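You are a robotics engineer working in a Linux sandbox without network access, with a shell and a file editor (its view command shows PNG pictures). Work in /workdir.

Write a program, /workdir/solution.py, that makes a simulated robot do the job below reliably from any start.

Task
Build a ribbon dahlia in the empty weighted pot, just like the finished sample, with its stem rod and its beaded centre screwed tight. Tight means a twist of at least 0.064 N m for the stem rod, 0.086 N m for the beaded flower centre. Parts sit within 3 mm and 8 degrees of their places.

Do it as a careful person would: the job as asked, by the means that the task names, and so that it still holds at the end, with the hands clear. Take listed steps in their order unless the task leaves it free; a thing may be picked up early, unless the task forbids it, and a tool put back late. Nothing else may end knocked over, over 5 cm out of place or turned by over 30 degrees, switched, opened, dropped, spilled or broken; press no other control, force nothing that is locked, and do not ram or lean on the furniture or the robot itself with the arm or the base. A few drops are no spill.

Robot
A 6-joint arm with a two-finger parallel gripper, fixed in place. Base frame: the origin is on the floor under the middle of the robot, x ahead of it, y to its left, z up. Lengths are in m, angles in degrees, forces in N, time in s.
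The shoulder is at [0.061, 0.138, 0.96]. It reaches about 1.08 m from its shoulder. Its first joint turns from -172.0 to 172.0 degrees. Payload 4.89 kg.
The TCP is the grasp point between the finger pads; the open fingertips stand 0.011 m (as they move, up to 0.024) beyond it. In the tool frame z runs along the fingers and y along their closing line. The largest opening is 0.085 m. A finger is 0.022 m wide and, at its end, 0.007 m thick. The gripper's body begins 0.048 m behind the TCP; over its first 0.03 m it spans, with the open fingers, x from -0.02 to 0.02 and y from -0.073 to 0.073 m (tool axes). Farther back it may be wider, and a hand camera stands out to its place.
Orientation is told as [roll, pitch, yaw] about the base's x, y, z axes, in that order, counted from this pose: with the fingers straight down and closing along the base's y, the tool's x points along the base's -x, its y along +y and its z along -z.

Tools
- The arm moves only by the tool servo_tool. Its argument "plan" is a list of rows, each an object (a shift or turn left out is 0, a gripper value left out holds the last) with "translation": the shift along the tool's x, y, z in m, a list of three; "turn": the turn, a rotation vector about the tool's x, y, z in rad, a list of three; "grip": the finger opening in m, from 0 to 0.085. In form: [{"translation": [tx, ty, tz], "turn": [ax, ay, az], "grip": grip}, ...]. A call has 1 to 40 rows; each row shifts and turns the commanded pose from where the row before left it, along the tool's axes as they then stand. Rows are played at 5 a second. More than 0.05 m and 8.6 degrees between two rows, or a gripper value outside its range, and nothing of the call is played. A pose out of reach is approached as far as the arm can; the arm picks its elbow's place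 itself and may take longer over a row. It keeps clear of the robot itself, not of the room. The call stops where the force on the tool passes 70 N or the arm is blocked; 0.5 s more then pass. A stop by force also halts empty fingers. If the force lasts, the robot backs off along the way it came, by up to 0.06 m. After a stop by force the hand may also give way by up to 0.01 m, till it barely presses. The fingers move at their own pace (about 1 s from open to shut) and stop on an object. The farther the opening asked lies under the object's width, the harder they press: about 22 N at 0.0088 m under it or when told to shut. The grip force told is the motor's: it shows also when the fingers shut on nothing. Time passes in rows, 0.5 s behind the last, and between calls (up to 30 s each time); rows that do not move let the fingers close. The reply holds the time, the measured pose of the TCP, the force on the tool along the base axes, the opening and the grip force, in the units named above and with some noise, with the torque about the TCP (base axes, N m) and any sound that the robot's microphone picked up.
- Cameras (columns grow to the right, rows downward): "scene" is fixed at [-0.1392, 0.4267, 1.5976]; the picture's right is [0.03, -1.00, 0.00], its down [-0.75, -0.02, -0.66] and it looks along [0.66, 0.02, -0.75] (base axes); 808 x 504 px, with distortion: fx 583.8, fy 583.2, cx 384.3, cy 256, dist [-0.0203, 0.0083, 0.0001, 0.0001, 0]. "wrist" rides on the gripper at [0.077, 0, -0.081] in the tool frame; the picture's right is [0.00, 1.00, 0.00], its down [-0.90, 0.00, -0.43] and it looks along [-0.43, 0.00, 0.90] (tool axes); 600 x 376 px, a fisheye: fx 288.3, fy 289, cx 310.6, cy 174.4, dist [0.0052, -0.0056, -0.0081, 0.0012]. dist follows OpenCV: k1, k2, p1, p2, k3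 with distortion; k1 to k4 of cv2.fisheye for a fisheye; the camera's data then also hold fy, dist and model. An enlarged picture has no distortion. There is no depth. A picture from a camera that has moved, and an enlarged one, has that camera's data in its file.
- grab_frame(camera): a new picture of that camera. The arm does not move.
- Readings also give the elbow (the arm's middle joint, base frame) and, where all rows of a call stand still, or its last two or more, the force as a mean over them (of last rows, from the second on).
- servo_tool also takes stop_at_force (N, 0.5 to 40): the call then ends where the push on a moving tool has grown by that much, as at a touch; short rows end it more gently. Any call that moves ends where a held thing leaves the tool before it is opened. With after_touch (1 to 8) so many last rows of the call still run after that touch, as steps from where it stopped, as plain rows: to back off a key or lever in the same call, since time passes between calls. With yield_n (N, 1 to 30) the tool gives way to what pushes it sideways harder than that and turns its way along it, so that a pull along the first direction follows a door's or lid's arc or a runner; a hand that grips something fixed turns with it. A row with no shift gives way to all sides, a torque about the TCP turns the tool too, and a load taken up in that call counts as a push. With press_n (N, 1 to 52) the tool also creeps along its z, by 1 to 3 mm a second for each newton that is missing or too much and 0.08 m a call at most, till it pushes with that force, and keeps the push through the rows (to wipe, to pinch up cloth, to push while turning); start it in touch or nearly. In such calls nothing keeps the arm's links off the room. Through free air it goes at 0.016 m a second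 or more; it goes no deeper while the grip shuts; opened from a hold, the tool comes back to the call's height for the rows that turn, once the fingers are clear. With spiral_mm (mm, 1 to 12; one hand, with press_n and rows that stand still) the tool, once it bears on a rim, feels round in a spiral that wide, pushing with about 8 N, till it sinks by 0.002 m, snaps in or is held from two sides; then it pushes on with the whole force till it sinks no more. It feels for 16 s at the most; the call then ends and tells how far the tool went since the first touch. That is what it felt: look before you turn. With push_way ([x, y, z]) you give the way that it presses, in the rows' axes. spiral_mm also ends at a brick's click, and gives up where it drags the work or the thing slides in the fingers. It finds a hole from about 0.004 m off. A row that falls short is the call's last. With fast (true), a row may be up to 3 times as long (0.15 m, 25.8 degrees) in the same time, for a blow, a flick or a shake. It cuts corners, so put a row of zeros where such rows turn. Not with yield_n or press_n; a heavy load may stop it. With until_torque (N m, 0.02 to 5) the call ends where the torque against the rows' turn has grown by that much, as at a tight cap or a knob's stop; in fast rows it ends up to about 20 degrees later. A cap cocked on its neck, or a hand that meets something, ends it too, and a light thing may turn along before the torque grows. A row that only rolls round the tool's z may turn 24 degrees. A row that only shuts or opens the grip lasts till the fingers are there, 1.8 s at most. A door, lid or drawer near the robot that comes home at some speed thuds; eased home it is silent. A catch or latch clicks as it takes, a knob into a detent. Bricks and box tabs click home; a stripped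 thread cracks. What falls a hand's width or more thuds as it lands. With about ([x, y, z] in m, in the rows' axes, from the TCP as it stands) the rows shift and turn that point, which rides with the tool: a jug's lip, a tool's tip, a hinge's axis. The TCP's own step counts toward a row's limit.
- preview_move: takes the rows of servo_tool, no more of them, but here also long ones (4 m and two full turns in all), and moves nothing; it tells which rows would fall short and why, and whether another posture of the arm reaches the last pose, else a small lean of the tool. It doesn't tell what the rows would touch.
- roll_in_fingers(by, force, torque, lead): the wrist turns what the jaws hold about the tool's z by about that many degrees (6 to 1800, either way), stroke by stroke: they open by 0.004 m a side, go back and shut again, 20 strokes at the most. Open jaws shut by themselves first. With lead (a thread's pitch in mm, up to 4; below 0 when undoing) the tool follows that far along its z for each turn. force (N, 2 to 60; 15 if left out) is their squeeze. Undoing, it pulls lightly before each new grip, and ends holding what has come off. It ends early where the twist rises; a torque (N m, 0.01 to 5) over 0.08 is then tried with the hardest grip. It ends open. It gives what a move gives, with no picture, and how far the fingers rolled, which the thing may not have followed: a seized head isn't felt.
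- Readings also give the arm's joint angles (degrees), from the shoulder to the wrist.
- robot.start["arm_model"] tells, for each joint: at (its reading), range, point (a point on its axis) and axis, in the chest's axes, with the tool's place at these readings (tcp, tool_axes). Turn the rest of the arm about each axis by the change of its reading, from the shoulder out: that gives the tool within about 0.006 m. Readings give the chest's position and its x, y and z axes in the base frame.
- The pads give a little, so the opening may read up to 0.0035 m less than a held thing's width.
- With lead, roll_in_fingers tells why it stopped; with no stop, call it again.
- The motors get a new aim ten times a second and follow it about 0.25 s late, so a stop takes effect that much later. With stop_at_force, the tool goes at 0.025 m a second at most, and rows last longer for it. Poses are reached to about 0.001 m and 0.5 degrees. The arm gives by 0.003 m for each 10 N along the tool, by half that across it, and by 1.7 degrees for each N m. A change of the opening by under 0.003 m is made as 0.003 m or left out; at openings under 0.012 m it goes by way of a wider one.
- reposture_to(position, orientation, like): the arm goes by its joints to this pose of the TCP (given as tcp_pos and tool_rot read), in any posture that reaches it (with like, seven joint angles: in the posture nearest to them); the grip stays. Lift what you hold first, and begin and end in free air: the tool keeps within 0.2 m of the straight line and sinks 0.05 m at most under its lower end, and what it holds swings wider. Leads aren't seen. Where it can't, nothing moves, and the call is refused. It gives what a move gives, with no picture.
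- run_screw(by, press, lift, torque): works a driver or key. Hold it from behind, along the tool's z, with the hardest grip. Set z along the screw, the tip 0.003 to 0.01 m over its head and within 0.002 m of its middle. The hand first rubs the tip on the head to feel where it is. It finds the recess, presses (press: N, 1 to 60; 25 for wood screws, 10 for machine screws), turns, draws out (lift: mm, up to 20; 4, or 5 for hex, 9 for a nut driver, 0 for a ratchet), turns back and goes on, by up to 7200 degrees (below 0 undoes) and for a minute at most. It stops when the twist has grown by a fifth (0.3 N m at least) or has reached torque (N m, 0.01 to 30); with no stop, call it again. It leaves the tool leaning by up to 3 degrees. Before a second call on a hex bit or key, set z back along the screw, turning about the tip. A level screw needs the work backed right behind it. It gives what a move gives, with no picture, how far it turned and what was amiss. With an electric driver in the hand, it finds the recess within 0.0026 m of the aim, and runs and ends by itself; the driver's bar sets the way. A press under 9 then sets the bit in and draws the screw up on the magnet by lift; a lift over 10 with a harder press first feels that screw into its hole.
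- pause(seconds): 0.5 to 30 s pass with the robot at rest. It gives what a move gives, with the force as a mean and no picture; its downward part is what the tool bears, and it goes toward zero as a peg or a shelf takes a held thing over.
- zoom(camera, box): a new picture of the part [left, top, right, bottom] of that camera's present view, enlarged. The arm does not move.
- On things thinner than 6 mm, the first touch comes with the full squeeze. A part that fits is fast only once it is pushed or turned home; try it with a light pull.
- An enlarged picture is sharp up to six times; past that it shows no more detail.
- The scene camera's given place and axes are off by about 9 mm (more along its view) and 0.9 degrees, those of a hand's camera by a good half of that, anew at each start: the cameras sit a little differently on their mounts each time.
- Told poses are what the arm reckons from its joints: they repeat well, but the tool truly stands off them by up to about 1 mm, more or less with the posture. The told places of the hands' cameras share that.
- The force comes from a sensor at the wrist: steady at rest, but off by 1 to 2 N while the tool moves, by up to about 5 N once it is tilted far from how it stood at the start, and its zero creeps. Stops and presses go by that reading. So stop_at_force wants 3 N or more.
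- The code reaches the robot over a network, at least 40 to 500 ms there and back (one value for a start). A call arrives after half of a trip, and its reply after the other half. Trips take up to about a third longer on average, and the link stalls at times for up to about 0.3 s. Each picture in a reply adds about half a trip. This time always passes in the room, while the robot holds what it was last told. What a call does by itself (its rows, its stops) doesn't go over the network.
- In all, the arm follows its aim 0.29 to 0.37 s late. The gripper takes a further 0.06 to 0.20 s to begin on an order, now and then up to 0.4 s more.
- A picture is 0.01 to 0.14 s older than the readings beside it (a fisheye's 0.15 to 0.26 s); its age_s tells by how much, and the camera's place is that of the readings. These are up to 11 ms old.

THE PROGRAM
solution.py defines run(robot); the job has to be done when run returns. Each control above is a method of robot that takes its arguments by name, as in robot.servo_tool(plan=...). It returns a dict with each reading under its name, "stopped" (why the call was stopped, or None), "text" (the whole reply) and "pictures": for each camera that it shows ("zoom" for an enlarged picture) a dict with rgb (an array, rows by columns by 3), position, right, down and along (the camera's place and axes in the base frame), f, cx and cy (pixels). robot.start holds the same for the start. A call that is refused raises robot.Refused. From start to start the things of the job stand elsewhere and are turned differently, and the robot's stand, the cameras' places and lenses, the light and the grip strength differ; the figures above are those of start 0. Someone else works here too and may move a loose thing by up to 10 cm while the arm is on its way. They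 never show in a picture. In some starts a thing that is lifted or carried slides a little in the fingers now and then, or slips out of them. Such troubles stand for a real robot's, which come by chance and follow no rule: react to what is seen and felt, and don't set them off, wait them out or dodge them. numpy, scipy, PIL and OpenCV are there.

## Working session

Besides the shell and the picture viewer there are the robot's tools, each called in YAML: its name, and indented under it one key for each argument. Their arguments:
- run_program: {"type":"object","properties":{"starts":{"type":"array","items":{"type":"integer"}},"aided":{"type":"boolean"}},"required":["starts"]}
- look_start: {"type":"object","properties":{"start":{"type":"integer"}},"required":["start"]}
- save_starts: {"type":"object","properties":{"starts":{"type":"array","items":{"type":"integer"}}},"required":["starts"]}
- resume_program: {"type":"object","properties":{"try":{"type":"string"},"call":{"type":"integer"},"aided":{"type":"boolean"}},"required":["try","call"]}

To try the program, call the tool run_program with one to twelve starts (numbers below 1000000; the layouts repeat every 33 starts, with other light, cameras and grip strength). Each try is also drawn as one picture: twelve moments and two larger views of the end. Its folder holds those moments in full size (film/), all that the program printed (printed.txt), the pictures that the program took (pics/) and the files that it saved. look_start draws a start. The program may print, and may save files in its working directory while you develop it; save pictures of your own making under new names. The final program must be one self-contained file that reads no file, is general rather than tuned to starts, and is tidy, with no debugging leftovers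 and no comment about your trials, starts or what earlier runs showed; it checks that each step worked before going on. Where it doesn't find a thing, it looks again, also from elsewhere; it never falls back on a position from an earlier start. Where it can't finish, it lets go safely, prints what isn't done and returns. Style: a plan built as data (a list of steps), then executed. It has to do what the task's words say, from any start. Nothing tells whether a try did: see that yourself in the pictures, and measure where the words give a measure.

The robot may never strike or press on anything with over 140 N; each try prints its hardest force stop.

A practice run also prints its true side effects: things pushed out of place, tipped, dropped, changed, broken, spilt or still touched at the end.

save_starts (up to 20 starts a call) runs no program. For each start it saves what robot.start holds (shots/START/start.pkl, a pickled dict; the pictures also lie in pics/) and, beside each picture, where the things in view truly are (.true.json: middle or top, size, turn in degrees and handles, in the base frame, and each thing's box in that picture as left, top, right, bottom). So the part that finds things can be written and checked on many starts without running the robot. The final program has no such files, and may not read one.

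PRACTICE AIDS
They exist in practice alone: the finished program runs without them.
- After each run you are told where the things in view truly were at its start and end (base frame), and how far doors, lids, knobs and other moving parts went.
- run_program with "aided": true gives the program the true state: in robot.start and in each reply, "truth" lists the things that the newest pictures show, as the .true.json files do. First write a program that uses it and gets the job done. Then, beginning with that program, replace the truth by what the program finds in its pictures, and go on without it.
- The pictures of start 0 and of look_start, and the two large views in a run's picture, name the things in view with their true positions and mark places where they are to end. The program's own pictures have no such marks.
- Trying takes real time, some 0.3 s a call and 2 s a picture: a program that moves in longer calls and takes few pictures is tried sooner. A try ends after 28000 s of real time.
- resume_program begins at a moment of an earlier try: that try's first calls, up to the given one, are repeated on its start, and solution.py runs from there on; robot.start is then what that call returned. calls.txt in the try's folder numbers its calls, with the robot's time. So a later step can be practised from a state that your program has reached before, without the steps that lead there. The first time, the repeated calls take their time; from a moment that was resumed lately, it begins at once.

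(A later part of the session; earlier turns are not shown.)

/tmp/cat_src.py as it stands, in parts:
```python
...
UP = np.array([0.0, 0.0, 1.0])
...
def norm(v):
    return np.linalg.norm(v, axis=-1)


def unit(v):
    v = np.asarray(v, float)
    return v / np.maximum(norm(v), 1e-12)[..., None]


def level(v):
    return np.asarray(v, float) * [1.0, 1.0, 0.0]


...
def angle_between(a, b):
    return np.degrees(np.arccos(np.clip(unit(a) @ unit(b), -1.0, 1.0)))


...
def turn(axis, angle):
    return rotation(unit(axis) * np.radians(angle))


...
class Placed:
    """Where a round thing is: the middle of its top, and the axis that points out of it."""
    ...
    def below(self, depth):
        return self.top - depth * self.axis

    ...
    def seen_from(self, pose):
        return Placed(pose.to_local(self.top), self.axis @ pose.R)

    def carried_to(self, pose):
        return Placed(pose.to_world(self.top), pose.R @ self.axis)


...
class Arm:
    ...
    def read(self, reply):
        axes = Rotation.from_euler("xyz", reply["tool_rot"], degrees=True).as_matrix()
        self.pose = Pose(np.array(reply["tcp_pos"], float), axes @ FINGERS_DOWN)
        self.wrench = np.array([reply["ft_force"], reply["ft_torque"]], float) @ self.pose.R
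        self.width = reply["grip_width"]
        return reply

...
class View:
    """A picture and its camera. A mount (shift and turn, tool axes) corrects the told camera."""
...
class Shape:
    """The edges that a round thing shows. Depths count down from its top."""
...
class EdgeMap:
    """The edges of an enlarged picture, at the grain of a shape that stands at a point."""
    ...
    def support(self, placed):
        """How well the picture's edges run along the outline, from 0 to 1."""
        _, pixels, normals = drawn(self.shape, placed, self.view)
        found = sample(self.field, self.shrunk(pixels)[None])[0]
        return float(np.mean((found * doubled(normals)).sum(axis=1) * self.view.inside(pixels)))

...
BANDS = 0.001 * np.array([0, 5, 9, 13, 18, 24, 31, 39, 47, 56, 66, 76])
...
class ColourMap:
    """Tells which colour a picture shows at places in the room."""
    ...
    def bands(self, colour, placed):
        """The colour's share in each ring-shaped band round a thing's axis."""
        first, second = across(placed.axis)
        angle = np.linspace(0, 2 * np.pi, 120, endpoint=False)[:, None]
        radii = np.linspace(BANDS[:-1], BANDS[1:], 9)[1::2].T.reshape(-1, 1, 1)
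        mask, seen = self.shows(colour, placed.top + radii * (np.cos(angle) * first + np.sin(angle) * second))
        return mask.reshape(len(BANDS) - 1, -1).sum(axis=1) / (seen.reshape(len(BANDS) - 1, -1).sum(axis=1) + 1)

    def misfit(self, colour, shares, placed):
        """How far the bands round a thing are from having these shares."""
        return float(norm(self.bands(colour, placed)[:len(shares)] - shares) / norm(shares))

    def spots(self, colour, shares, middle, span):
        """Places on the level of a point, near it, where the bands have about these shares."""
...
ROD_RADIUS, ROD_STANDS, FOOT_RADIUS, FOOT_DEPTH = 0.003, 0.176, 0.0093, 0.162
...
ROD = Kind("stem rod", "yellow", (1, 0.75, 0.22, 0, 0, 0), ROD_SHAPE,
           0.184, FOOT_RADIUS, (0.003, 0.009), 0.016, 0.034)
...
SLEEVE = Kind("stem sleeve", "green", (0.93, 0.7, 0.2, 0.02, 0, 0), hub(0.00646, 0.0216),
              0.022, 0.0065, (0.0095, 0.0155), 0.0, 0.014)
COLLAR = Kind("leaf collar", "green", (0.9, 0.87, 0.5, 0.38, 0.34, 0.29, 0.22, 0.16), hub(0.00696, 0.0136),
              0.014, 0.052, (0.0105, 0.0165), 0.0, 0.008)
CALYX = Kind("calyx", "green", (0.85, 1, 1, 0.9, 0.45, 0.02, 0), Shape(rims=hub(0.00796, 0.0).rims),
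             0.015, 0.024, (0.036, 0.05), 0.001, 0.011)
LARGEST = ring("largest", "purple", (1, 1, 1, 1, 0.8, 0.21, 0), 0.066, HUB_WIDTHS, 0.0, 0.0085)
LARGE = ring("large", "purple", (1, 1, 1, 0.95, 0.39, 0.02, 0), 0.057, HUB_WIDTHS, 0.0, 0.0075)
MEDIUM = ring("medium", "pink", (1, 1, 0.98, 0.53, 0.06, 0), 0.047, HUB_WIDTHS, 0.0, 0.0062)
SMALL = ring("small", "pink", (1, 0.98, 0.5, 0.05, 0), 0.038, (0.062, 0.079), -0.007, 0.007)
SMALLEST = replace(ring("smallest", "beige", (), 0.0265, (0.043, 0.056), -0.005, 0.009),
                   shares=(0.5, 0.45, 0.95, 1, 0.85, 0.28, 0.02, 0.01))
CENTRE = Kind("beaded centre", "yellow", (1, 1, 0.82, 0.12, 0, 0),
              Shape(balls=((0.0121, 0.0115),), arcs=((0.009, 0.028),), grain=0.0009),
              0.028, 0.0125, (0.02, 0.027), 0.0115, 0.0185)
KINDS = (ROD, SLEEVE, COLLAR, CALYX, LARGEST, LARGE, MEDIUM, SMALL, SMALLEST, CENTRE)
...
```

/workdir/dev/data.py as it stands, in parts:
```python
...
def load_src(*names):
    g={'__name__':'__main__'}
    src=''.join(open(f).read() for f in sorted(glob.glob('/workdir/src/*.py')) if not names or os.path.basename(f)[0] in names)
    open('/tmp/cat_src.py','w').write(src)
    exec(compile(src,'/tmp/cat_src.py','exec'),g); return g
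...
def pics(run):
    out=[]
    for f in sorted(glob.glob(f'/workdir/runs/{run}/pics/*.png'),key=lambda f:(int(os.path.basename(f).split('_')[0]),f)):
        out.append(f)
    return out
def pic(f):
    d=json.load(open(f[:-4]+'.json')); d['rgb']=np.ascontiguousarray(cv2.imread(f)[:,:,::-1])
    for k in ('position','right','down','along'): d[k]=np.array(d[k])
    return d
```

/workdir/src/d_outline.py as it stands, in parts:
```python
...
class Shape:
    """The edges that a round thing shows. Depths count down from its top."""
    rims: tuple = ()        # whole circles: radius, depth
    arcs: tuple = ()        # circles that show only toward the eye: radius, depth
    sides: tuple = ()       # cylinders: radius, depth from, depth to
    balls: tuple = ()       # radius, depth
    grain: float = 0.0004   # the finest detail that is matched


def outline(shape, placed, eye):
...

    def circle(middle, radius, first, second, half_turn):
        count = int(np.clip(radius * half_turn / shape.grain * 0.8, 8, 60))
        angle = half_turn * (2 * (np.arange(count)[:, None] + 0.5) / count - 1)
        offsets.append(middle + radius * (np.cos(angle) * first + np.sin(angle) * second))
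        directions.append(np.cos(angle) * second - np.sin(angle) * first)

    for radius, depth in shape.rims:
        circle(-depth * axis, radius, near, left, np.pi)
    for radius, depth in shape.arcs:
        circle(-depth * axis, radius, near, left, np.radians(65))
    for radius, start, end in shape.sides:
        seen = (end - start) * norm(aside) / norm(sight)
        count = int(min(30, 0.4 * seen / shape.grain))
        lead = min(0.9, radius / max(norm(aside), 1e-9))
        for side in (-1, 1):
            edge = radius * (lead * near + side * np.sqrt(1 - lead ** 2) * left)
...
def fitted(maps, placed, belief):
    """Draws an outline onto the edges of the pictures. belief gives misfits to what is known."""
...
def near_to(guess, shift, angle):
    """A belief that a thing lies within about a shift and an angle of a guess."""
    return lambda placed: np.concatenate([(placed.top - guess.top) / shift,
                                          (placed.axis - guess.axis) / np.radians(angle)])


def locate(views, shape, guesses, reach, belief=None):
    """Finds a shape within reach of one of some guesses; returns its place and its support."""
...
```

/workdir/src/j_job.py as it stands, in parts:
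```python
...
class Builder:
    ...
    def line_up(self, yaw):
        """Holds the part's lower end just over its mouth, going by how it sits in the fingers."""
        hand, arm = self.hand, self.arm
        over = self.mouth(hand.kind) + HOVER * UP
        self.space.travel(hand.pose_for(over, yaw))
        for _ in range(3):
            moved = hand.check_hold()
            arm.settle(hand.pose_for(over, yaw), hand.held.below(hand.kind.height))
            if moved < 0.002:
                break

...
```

```bash
cd /workdir; cat > dev/replay.py <<'E'
from data import *
def entries(run,g,who=None):
    log=pickle.load(open(f'/workdir/runs/{run}/log.pkl','rb'))
    calls=[int(l.split()[0]) for l in open(f'/workdir/runs/{run}/calls.txt') if l.split()[3] in('zoom','grab_frame')]
    fs=[f for f in pics(run) if not os.path.basename(f).startswith('000')]
    byc=dict(zip(calls,fs)); out=[]
    for w,vs,top,axis,su in log:
        if who and w!=who: continue
        views=[]
        for c,p,R,eye,axes in vs:
            v=g['View'](pic(byc[c]),g['Pose'](p,R)); v.eye,v.axes=eye,axes; views.append(v)
        out.append((w,views,g['Placed'](top,axis),su))
    return out
E
cat > dev/t_onpot.py <<'E'
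from replay import *
g=load_src(); globals().update(g)
E_=entries('018_start17',g,'see_on_pot')[2:12]
kinds=[SLEEVE,COLLAR,SLEEVE,COLLAR,CALYX,LARGEST,LARGE,MEDIUM,SMALL,SMALLEST]
for k,(w,views,pl,su) in zip(kinds,E_):
    row=[]
    for d in (0.0,0.0007):
      for r in (0.0032,0.0036,0.004,0.0043,0.0046,k.shape.rims[0][0]):
        sh=Shape(arcs=((r,d),)); row.append('%.2f'%np.mean([EdgeMap(v,sh,pl.top).support(pl) for v in views]))
      row.append('|')
    print(k.name[:10].ljust(10),'%.2f'%su,' '.join(row))
E_=entries('018_start17',g,'inspect')[1:11]
for k,(w,views,pl,su) in zip(kinds,E_):
    row=[]
    for d in (0.0,0.0007):
      for r in (0.0032,0.0036,0.004,0.0043,0.0046,k.shape.rims[0][0]):
        sh=Shape(rims=((r,d),)); row.append('%.2f'%np.mean([EdgeMap(v,sh,pl.top).support(pl) for v in views]))
      row.append('|')
    print(k.name[:10].ljust(10),'%.2f'%su,' '.join(row))
E
cd dev; python t_onpot.py
```

```text
stem sleev 0.66 0.64 0.82 0.96 0.83 0.41 0.78 | 0.65 0.93 0.93 0.67 0.22 0.74 |
leaf colla 0.46 0.76 0.61 0.96 0.89 0.43 0.76 | 0.63 0.82 0.94 0.70 0.23 0.72 |
stem sleev 0.47 0.56 0.81 0.96 0.81 0.41 0.73 | 0.59 0.92 0.91 0.61 0.20 0.67 |
leaf colla 0.48 0.51 0.83 0.96 0.83 0.39 0.72 | 0.63 0.92 0.92 0.62 0.17 0.69 |
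calyx      0.54 0.55 0.80 0.96 0.86 0.46 0.85 | 0.64 0.93 0.93 0.61 0.21 0.81 |
largest pe 0.71 0.74 0.73 0.97 0.89 0.53 0.88 | 0.65 0.89 0.93 0.70 0.29 0.87 |
large peta 0.71 0.77 0.71 0.97 0.91 0.59 0.88 | 0.65 0.89 0.94 0.72 0.35 0.85 |
medium pet 0.64 0.70 0.78 0.96 0.89 0.59 0.80 | 0.68 0.89 0.92 0.72 0.35 0.74 |
small peta 0.63 0.73 0.81 0.98 0.91 0.70 0.85 | 0.69 0.94 0.93 0.76 0.46 0.82 |
smallest p 0.73 0.61 0.75 0.98 0.94 0.74 0.83 | 0.66 0.95 0.95 0.78 0.50 0.79 |
stem sleev 0.95 0.94 0.93 0.82 0.63 0.27 0.92 | 0.97 0.96 0.77 0.53 0.33 0.89 |
leaf colla 0.85 0.94 0.89 0.76 0.56 0.27 0.81 | 0.97 0.92 0.68 0.50 0.30 0.78 |
stem sleev 0.95 0.94 0.93 0.80 0.64 0.31 0.92 | 0.97 0.96 0.75 0.54 0.35 0.89 |
leaf colla 0.86 0.87 0.86 0.78 0.61 0.30 0.82 | 0.95 0.91 0.75 0.56 0.29 0.86 |
calyx      0.89 0.90 0.97 0.95 0.80 0.42 0.86 | 0.95 0.97 0.94 0.79 0.43 0.89 |
largest pe 0.94 0.87 0.90 0.84 0.64 0.29 0.93 | 0.97 0.92 0.66 0.42 0.28 0.91 |
large peta 0.95 0.95 0.95 0.87 0.59 0.20 0.96 | 0.97 0.96 0.76 0.53 0.29 0.95 |
medium pet 0.88 0.91 0.93 0.82 0.65 0.32 0.89 | 0.97 0.95 0.75 0.49 0.27 0.88 |
small peta 0.91 0.94 0.91 0.78 0.60 0.25 0.89 | 0.98 0.97 0.76 0.51 0.26 0.90 |
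smallest p 0.80 0.83 0.80 0.74 0.62 0.31 0.81 | 0.97 0.93 0.65 0.39 0.25 0.81 |
```

View /workdir/runs/018_start17/fits1.jpg

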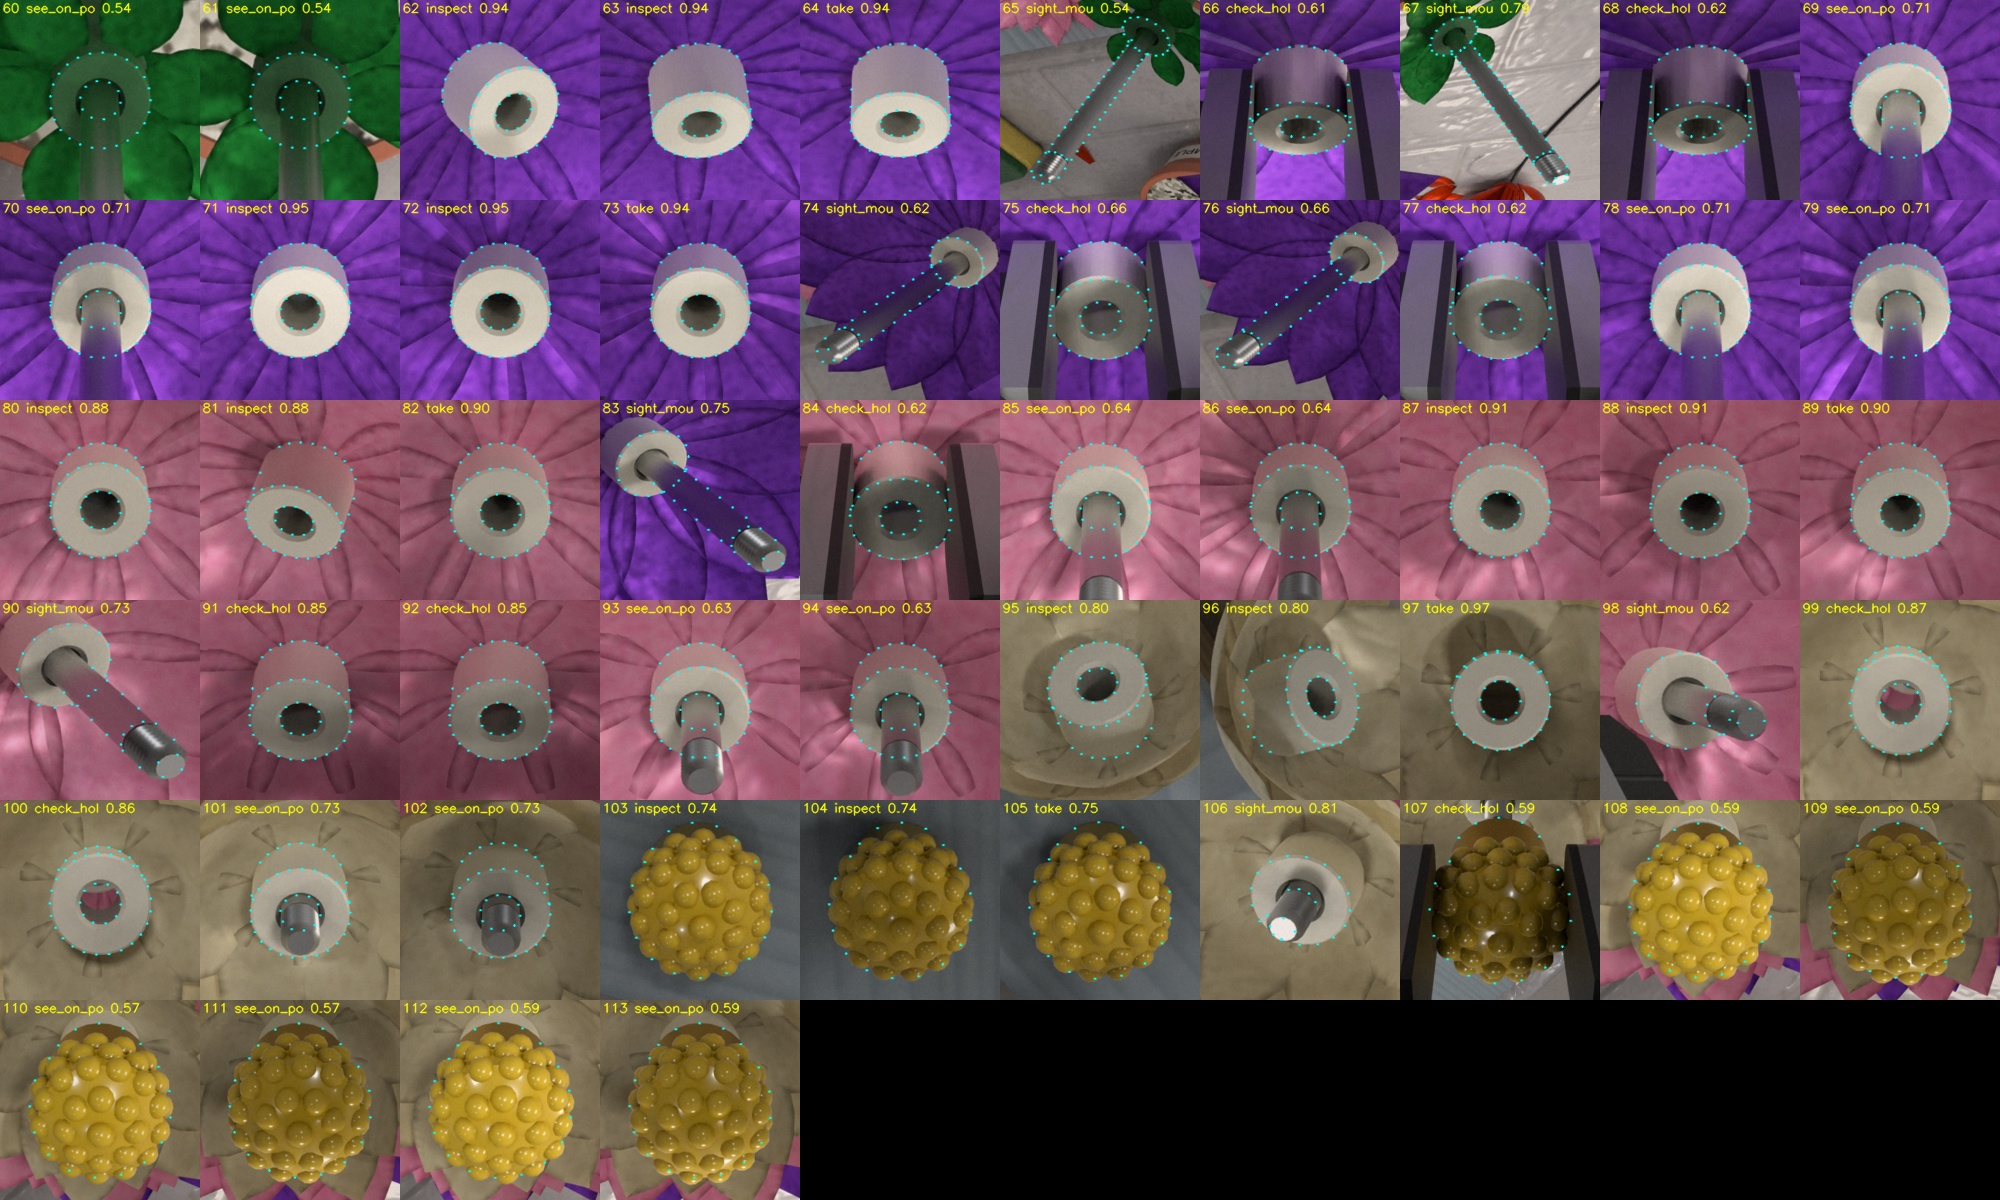

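```bash
cd /workdir; python - <<'E'
import re
p='src/d_outline.py'; s=open(p).read()
s=s.replace('''    grain: float = 0.0004   # the finest detail that is matched
''','''    shown: float = 180.0    # how far round the rims show, to either side of the eye
    grain: float = 0.0004   # the finest detail that is matched
''')
s=s.replace("circle(-depth * axis, radius, near, left, np.pi)","circle(-depth * axis, radius, near, left, np.radians(shape.shown))")
open(p,'w').write(s)
E
cat > dev/t_hold.py <<'E'
from replay import *
g=load_src(); globals().update(g)
R=lambda v,k=1e3:(np.round(np.asarray(v)*k,1)+0).tolist()
def onpot(k): return Shape(rims=((k.shape.rims[0][0],0.0002),(0.004,0.0002)),shown=115)
kinds=[SLEEVE,COLLAR,SLEEVE,COLLAR,CALYX,LARGEST,LARGE,MEDIUM,SMALL,SMALLEST]
for k,(w,views,pl,su) in zip(kinds,entries('018_start17',g,'see_on_pot')[2:12]):
    out=[]
    for dz in (0,0.013,-0.013):
        gs=Placed(pl.top+[0.002,-0.001,dz],UP); p,s=locate(views,onpot(k),[gs],0.01,near_to(gs,0.01,0.3)); out.append((R(p.top),round(s,2)))
    print(k.name[:9],out)
held={'018_start17':[(ROD,(-4.1,0,-7.1),(-.2588,0,-.9659),3),(SLEEVE,(.4,0,10.3),0,1),(COLLAR,(.2,0,16),0,2),(SLEEVE,(0,0,9.4),0,1),(COLLAR,(-.6,0,16.1),0,1),(CALYX,(-.6,0,12.6),0,5),(LARGEST,(0,0,19.9),(-.4226,0,-.9063),2),(LARGE,(.4,0,16.4),0,2),(MEDIUM,(-.1,0,18.7),0,1),(SMALL,(0,0,11),0,2),(SMALLEST,(-2.1,0,16.8),(.4226,0,-.9063),2),(CENTRE,(-.1,0,5.1),0,1)],
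'018_start2':[(ROD,(-.4,0,-9.6),0,4),(SLEEVE,(-.3,0,10.3),0,2),(COLLAR,(.1,0,16.5),0,5)]}
FOOT=Shape(rims=((FOOT_RADIUS,0.0),),arcs=((FOOT_RADIUS,0.014),),sides=((ROD_RADIUS,-0.03,-0.008),),shown=150,grain=0.0007)
for run,hs in held.items():
    es=iter(entries(run,g,'check_hold'))
    for k,top,ax,n in hs:
        before=Placed(np.array(top)*1e-3,np.array(ax if ax else (0,0,-1.)))
        for _ in range(n):
            w,views,pl,su=next(es); pose=views[0].tool
            mark=FOOT_DEPTH if k is ROD else 0
            shape=FOOT if k is ROD else replace(k.shape,sides=(),rims=k.shape.rims and (*k.shape.rims,(0.004,0.0001)))
            def belief(sh,an):
                def f(p):
                    l=p.seen_from(pose); return np.concatenate([(l.below(-mark)-before.top)/sh,(l.axis-before.axis)/np.radians(an)])
                return f
            pw=before.carried_to(pose); gs=Placed(pw.below(mark),pw.axis)
            m=[EdgeMap(views[0],shape,gs.top)]
            row=[k.name[:9].ljust(9),'prior %.2f'%m[0].support(gs)]
            st=fitted(m,gs,belief(np.array([.0003,.0002,.0003]),np.array([.3,.3,.3]))); row.append('steady %.2f %s'%(m[0].support(st),R(st.seen_from(pose).below(k.height-mark)-before.below(k.height))))
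            lo=4 if k.widths[0]>.03 else 1
            fr,s=locate(views,shape,[Placed(gs.top,turn(pose.R[:,1],a)@gs.axis) for a in (0,-10,10)],0.008,belief(np.array([.0005*lo,.0003*lo,.002]),np.array([2,.5*lo,2])))
            l=fr.seen_from(pose); row.append('free %.2f top %s bottom %s tilt %.1f'%(s,R(l.below(-mark)-before.top),R(l.below(k.height-mark)-before.below(k.height)),angle_between(l.axis,before.axis)))
            print(*row)
E
cd dev; python t_hold.py
```

```text
stem slee [([648.0, 573.2, 849.8], 0.86), ([648.0, 573.2, 849.9], 0.85), ([648.0, 573.2, 849.9], 0.86)]
leaf coll [([648.5, 574.1, 862.0], 0.83), ([648.5, 574.1, 862.1], 0.82), ([648.5, 574.1, 862.0], 0.85)]
stem slee [([648.0, 573.8, 884.9], 0.87), ([648.0, 573.8, 884.9], 0.86), ([648.0, 573.8, 884.9], 0.87)]
leaf coll [([647.8, 573.8, 898.9], 0.83), ([647.8, 573.8, 898.9], 0.83), ([647.8, 573.8, 898.9], 0.84)]
calyx [([648.0, 573.8, 913.3], 0.88), ([648.0, 573.8, 913.3], 0.88), ([648.0, 573.8, 913.3], 0.88)]
largest p [([648.3, 573.8, 925.6], 0.93), ([648.3, 573.8, 925.6], 0.93), ([648.3, 573.8, 925.6], 0.94)]
large pet [([648.3, 573.6, 939.2], 0.93), ([648.3, 573.6, 939.2], 0.93), ([648.3, 573.6, 939.2], 0.93)]
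medium pe [([647.8, 573.7, 952.5], 0.88), ([647.8, 573.7, 952.5], 0.87), ([647.8, 573.7, 952.5], 0.88)]
small pet [([648.2, 573.5, 965.7], 0.89), ([648.2, 573.5, 965.7], 0.89), ([648.2, 573.5, 965.7], 0.89)]
smallest  [([648.1, 573.6, 979.0], 0.89), ([648.1, 573.6, 979.0], 0.89), ([648.1, 573.6, 979.0], 0.9)]
stem rod  prior 0.17 steady 0.74 [-1.6, 1.2, 0.4] free 0.75 top [0.0, 0.1, 0.5] bottom [-1.7, 1.2, 0.9] tilt 0.6
stem rod  prior 0.38 steady 0.73 [-1.2, 0.9, 0.4] free 0.74 top [-0.1, 0.1, 0.8] bottom [-1.3, 0.9, 1.1] tilt 0.5
stem rod  prior 0.41 steady 0.76 [-1.6, 0.4, 0.4] free 0.76 top [-0.1, 0.1, 0.9] bottom [-1.6, 0.5, 1.3] tilt 0.5
stem slee prior 0.70 steady 0.70 [-0.5, 0.1, 0.5] free 0.70 top [-0.5, 0.1, 0.8] bottom [-0.7, 0.1, 0.8] tilt 0.4
leaf coll prior 0.31 steady 0.46 [0.1, -0.6, -0.1] free 0.63 top [-0.6, -1.2, 1.1] bottom [-1.0, -1.3, 1.1] tilt 1.7
leaf coll prior 0.28 steady 0.43 [-0.1, -0.6, 0.1] free 0.67 top [-0.4, -1.4, 1.2] bottom [-0.8, -1.5, 1.2] tilt 1.5
stem slee prior 0.65 steady 0.67 [-0.2, 0.1, 0.2] free 0.67 top [-0.4, 0.1, 0.4] bottom [-0.3, 0.1, 0.4] tilt 0.3
leaf coll prior 0.46 steady 0.58 [0.3, 0.3, 0.5] free 0.63 top [-0.9, 0.2, 1.9] bottom [-0.4, 0.3, 1.9] tilt 2.3
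calyx     prior 0.43 steady 0.67 [0.4, 0.1, 0.2] free 0.72 top [0.0, 0.0, 0.9] bottom [-1.0, 0.6, 0.8] tilt 4.3
calyx     prior 0.41 steady 0.73 [0.2, 0.8, 0.1] free 0.79 top [-0.6, 0.8, 1.4] bottom [-1.6, 1.5, 1.3] tilt 4.5
calyx     prior 0.43 steady 0.74 [0.1, 0.9, -0.1] free 0.78 top [-0.8, 1.0, 1.4] bottom [-2.1, 1.2, 1.3] tilt 4.7
calyx     prior 0.25 steady 0.56 [0.4, -0.5, 0.2] free 0.73 top [1.0, -0.9, 0.3] bottom [-0.7, 0.1, 0.2] tilt 7.6
calyx     prior 0.37 steady 0.65 [0.1, -0.8, 0.2] free 0.71 top [0.6, -0.9, 0.1] bottom [-1.1, 0.1, 0.0] tilt 7.4
largest p prior 0.54 steady 0.60 [0.5, 0.0, -0.1] free 0.61 top [0.9, 0.0, -0.9] bottom [1.3, -0.1, -1.2] tilt 2.3
largest p prior 0.45 steady 0.60 [0.6, 0.3, 0.1] free 0.62 top [0.8, 0.3, -0.5] bottom [1.2, 0.2, -0.7] tilt 2.1
large pet prior 0.57 steady 0.63 [0.4, 0.1, -0.1] free 0.64 top [0.6, 0.0, -0.2] bottom [0.4, 0.1, -0.2] tilt 0.7
large pet prior 0.59 steady 0.62 [-0.1, 0.1, -0.3] free 0.62 top [0.1, 0.0, -0.4] bottom [0.0, 0.1, -0.4] tilt 0.8
medium pe prior 0.45 steady 0.61 [-0.4, 0.3, -0.1] free 0.61 top [-0.5, 0.2, 0.0] bottom [-0.5, 0.3, 0.0] tilt 0.5
small pet prior 0.11 steady 0.25 [-0.2, 0.3, -0.3] free 0.82 top [-2.4, 0.6, 0.2] bottom [-2.1, 0.9, 0.2] tilt 1.7
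small pet prior 0.07 steady 0.17 [-0.2, 0.3, -0.3] free 0.82 top [-2.4, 0.5, 0.0] bottom [-2.1, 0.8, 0.0] tilt 1.7
smallest  prior 0.19 steady 0.23 [0.0, -0.2, -0.1] free 0.82 top [0.1, -2.0, 1.3] bottom [0.0, -2.2, 1.3] tilt 1.0
smallest  prior 0.24 steady 0.26 [-0.2, -0.2, -0.1] free 0.82 top [-0.1, -2.0, 1.1] bottom [-0.2, -2.3, 1.0] tilt 1.1
beaded ce prior 0.56 steady 0.60 [-0.3, 0.2, -0.3] free 0.60 top [-0.2, 0.1, -0.6] bottom [-0.2, 0.2, -0.6] tilt 0.2
stem rod  prior 0.41 steady 0.75 [1.8, -0.4, 0.0] free 0.74 top [0.3, -0.1, -0.1] bottom [1.8, -0.4, -0.1] tilt 0.5
stem rod  prior 0.30 steady 0.73 [1.8, -0.9, 0.1] free 0.73 top [0.2, -0.1, 0.6] bottom [1.6, -1.0, 0.6] tilt 0.5
stem rod  prior 0.33 steady 0.68 [1.6, -1.2, 0.1] free 0.69 top [0.1, 0.0, 0.8] bottom [1.4, -1.2, 0.8] tilt 0.5
stem rod  prior 0.06 steady 0.22 [1.1, -1.1, 0.0] free 0.74 top [0.1, 0.0, 0.0] bottom [5.9, -1.1, -0.1] tilt 1.8
stem slee prior 0.74 steady 0.74 [0.0, 0.0, 0.0] free 0.74 top [0.2, 0.0, -0.2] bottom [0.1, 0.0, -0.2] tilt 0.4
stem slee prior 0.64 steady 0.73 [0.0, 0.2, 0.2] free 0.73 top [0.2, 0.2, 0.1] bottom [0.1, 0.2, 0.1] tilt 0.4
leaf coll prior 0.39 steady 0.63 [-0.5, 0.7, 0.2] free 0.66 top [-1.0, 0.9, 0.9] bottom [-0.5, 1.1, 0.8] tilt 2.3
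leaf coll prior 0.27 steady 0.61 [-0.2, 0.9, 0.1] free 0.71 top [-0.3, 1.3, 0.6] bottom [-0.9, 1.2, 0.6] tilt 2.7
leaf coll prior 0.35 steady 0.59 [-0.4, 0.6, -0.1] free 0.67 top [-1.0, 1.0, 0.7] bottom [-0.5, 1.1, 0.7] tilt 2.1
leaf coll prior 0.36 steady 0.58 [-0.3, 0.7, -0.1] free 0.68 top [-0.4, 1.1, 0.6] bottom [-1.1, 1.0, 0.6] tilt 2.6
leaf coll prior 0.35 steady 0.59 [-0.2, 0.8, 0.3] free 0.65 top [-0.7, 1.1, 0.9] bottom [-0.2, 1.2, 0.9] tilt 2.2
```

```bash
cd /workdir; cat > dev/t_lead.py <<'E'
from replay import *
g=load_src(); globals().update(g)
for run,pot in (('018_start2',(0.593,0.508)),('018_start17',(0.649,0.576))):
    fs=pics(run)[3:11]
    for k in (ROD,SLEEVE,COLLAR,CALYX,SMALLEST,CENTRE):
        sp=[]
        for f in fs:
            v=View(pic(f)); cm=ColourMap(v); mid=level(v.eye)+0.25*unit(level(v.axes[:,2]))+0.789*UP
            for m,p in cm.spots(k.colour,k.shares,mid,0.42):
                fits={o:cm.misfit(o.colour,o.shares,Placed(p,UP)) for o in KINDS if o.colour==k.colour}
                b=cm.bands('board',Placed(p,UP))[(BANDS[:-1]>k.radius*0.7)][:3].mean()
                sp.append((m+fits[k]-min(fits.values()),b,norm(p[:2]-pot),p,f[-8]))
        sp.sort(key=lambda s:s[0]); out=[]
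        for s in sp:
            if all(norm(s[3]-o[3])>0.025 for o in out): out.append(s)
        print(k.name[:8],[('%.2f b%.2f d%.2f'%s[:3],np.round(s[3][:2],2).tolist(),s[4]) for s in out[:6]])
E
cd dev; python t_lead.py
```

```text
stem rod [('0.03 b0.65 d0.36', [0.85, 0.26], 'z'), ('0.04 b0.00 d0.25', [0.83, 0.6], 'z'), ('0.09 b0.00 d0.52', [0.52, 1.02], 'z'), ('0.10 b0.00 d0.54', [0.71, 1.04], 'z'), ('0.10 b0.00 d0.49', [0.55, 0.99], 'z'), ('0.11 b0.00 d0.56', [0.54, 1.06], 'z')]
stem sle [('0.05 b0.58 d0.14', [0.6, 0.37], 'z'), ('0.07 b0.00 d0.50', [0.48, 0.99], 'r'), ('0.07 b0.00 d0.45', [0.51, 0.95], 'r'), ('0.12 b0.66 d0.19', [0.64, 0.32], 'z'), ('0.20 b0.03 d0.29', [0.83, 0.67], 'r'), ('0.24 b0.00 d0.46', [0.49, 0.96], 'z')]
leaf col [('0.02 b0.55 d0.28', [0.69, 0.25], 'z'), ('0.05 b0.80 d0.32', [0.77, 0.24], 'z'), ('0.08 b0.00 d0.29', [0.85, 0.63], 'z'), ('0.11 b0.00 d0.29', [0.87, 0.59], 'r'), ('0.11 b0.00 d0.31', [0.88, 0.62], 'r'), ('0.14 b0.01 d0.30', [0.87, 0.37], 'r')]
calyx [('0.02 b0.36 d0.18', [0.42, 0.49], 'z'), ('0.20 b0.00 d0.29', [0.86, 0.62], 'r'), ('0.21 b0.73 d0.34', [0.78, 0.22], 'r'), ('0.25 b0.70 d0.26', [0.67, 0.26], 'r'), ('0.25 b0.60 d0.29', [0.7, 0.23], 'r'), ('0.26 b0.79 d0.30', [0.75, 0.26], 'r')]
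smallest [('0.22 b0.44 d0.25', [0.44, 0.7], 'z'), ('0.46 b0.00 d0.70', [0.37, 1.18], 'z'), ('0.49 b0.00 d0.55', [0.54, 1.06], 'r'), ('0.50 b0.00 d0.47', [0.98, 0.77], 'z'), ('0.50 b0.00 d0.49', [0.57, 1.0], 'r'), ('0.50 b0.00 d0.47', [0.99, 0.75], 'z')]
beaded c [('0.02 b0.41 d0.38', [0.77, 0.18], 'z'), ('0.05 b0.00 d0.35', [0.48, 0.84], 'z'), ('0.24 b0.00 d0.51', [0.57, 1.02], 'z'), ('0.25 b0.00 d0.29', [0.85, 0.38], 'r'), ('0.25 b0.00 d0.55', [0.55, 1.06], 'z'), ('0.27 b0.00 d0.29', [0.86, 0.4], 'r')]
stem rod [('0.03 b0.00 d0.50', [0.56, 1.07], 'r'), ('0.07 b0.62 d0.35', [0.9, 0.33], 'z'), ('0.07 b0.00 d0.25', [0.89, 0.63], 'z'), ('0.10 b0.00 d0.49', [0.62, 1.07], 'r'), ('0.13 b0.00 d0.50', [0.42, 1.02], 'z'), ('0.14 b0.00 d0.52', [0.75, 1.09], 'z')]
stem sle [('0.04 b0.56 d0.15', [0.65, 0.42], 'z'), ('0.05 b0.59 d0.19', [0.69, 0.39], 'z'), ('0.06 b0.00 d0.42', [0.56, 0.99], 'r'), ('0.11 b0.00 d0.49', [0.51, 1.04], 'r'), ('0.15 b0.00 d0.45', [0.53, 1.01], 'r'), ('0.29 b0.00 d0.32', [0.96, 0.62], 'r')]
leaf col [('0.02 b0.56 d0.27', [0.74, 0.32], 'z'), ('0.03 b0.79 d0.32', [0.82, 0.31], 'z'), ('0.12 b0.00 d0.31', [0.94, 0.67], 'r'), ('0.14 b0.00 d0.29', [0.92, 0.68], 'r'), ('0.14 b0.00 d0.30', [0.94, 0.63], 'r'), ('0.14 b0.01 d0.37', [0.97, 0.39], 'r')]
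calyx [('0.02 b0.16 d0.33', [0.33, 0.63], 'z'), ('0.21 b0.00 d0.30', [0.89, 0.76], 'z'), ('0.22 b0.77 d0.34', [0.83, 0.29], 'r'), ('0.23 b0.00 d0.30', [0.93, 0.66], 'r'), ('0.23 b0.64 d0.30', [0.76, 0.29], 'r'), ('0.25 b0.75 d0.25', [0.73, 0.33], 'r')]
smallest [('0.20 b0.28 d0.41', [0.27, 0.71], 'z'), ('0.30 b0.00 d0.47', [0.6, 1.04], 'r'), ('0.48 b0.00 d0.50', [0.56, 1.07], 'r'), ('0.53 b0.00 d0.53', [0.75, 1.1], 'r')]
beaded c [('0.02 b0.44 d0.38', [0.83, 0.24], 'z'), ('0.02 b0.00 d0.34', [0.52, 0.89], 'z'), ('0.16 b0.00 d0.81', [0.02, 1.08], 'r'), ('0.19 b0.00 d0.50', [0.56, 1.07], 'z'), ('0.20 b0.00 d0.47', [0.6, 1.04], 'z'), ('0.21 b0.00 d0.29', [0.9, 0.42], 'z')]
```

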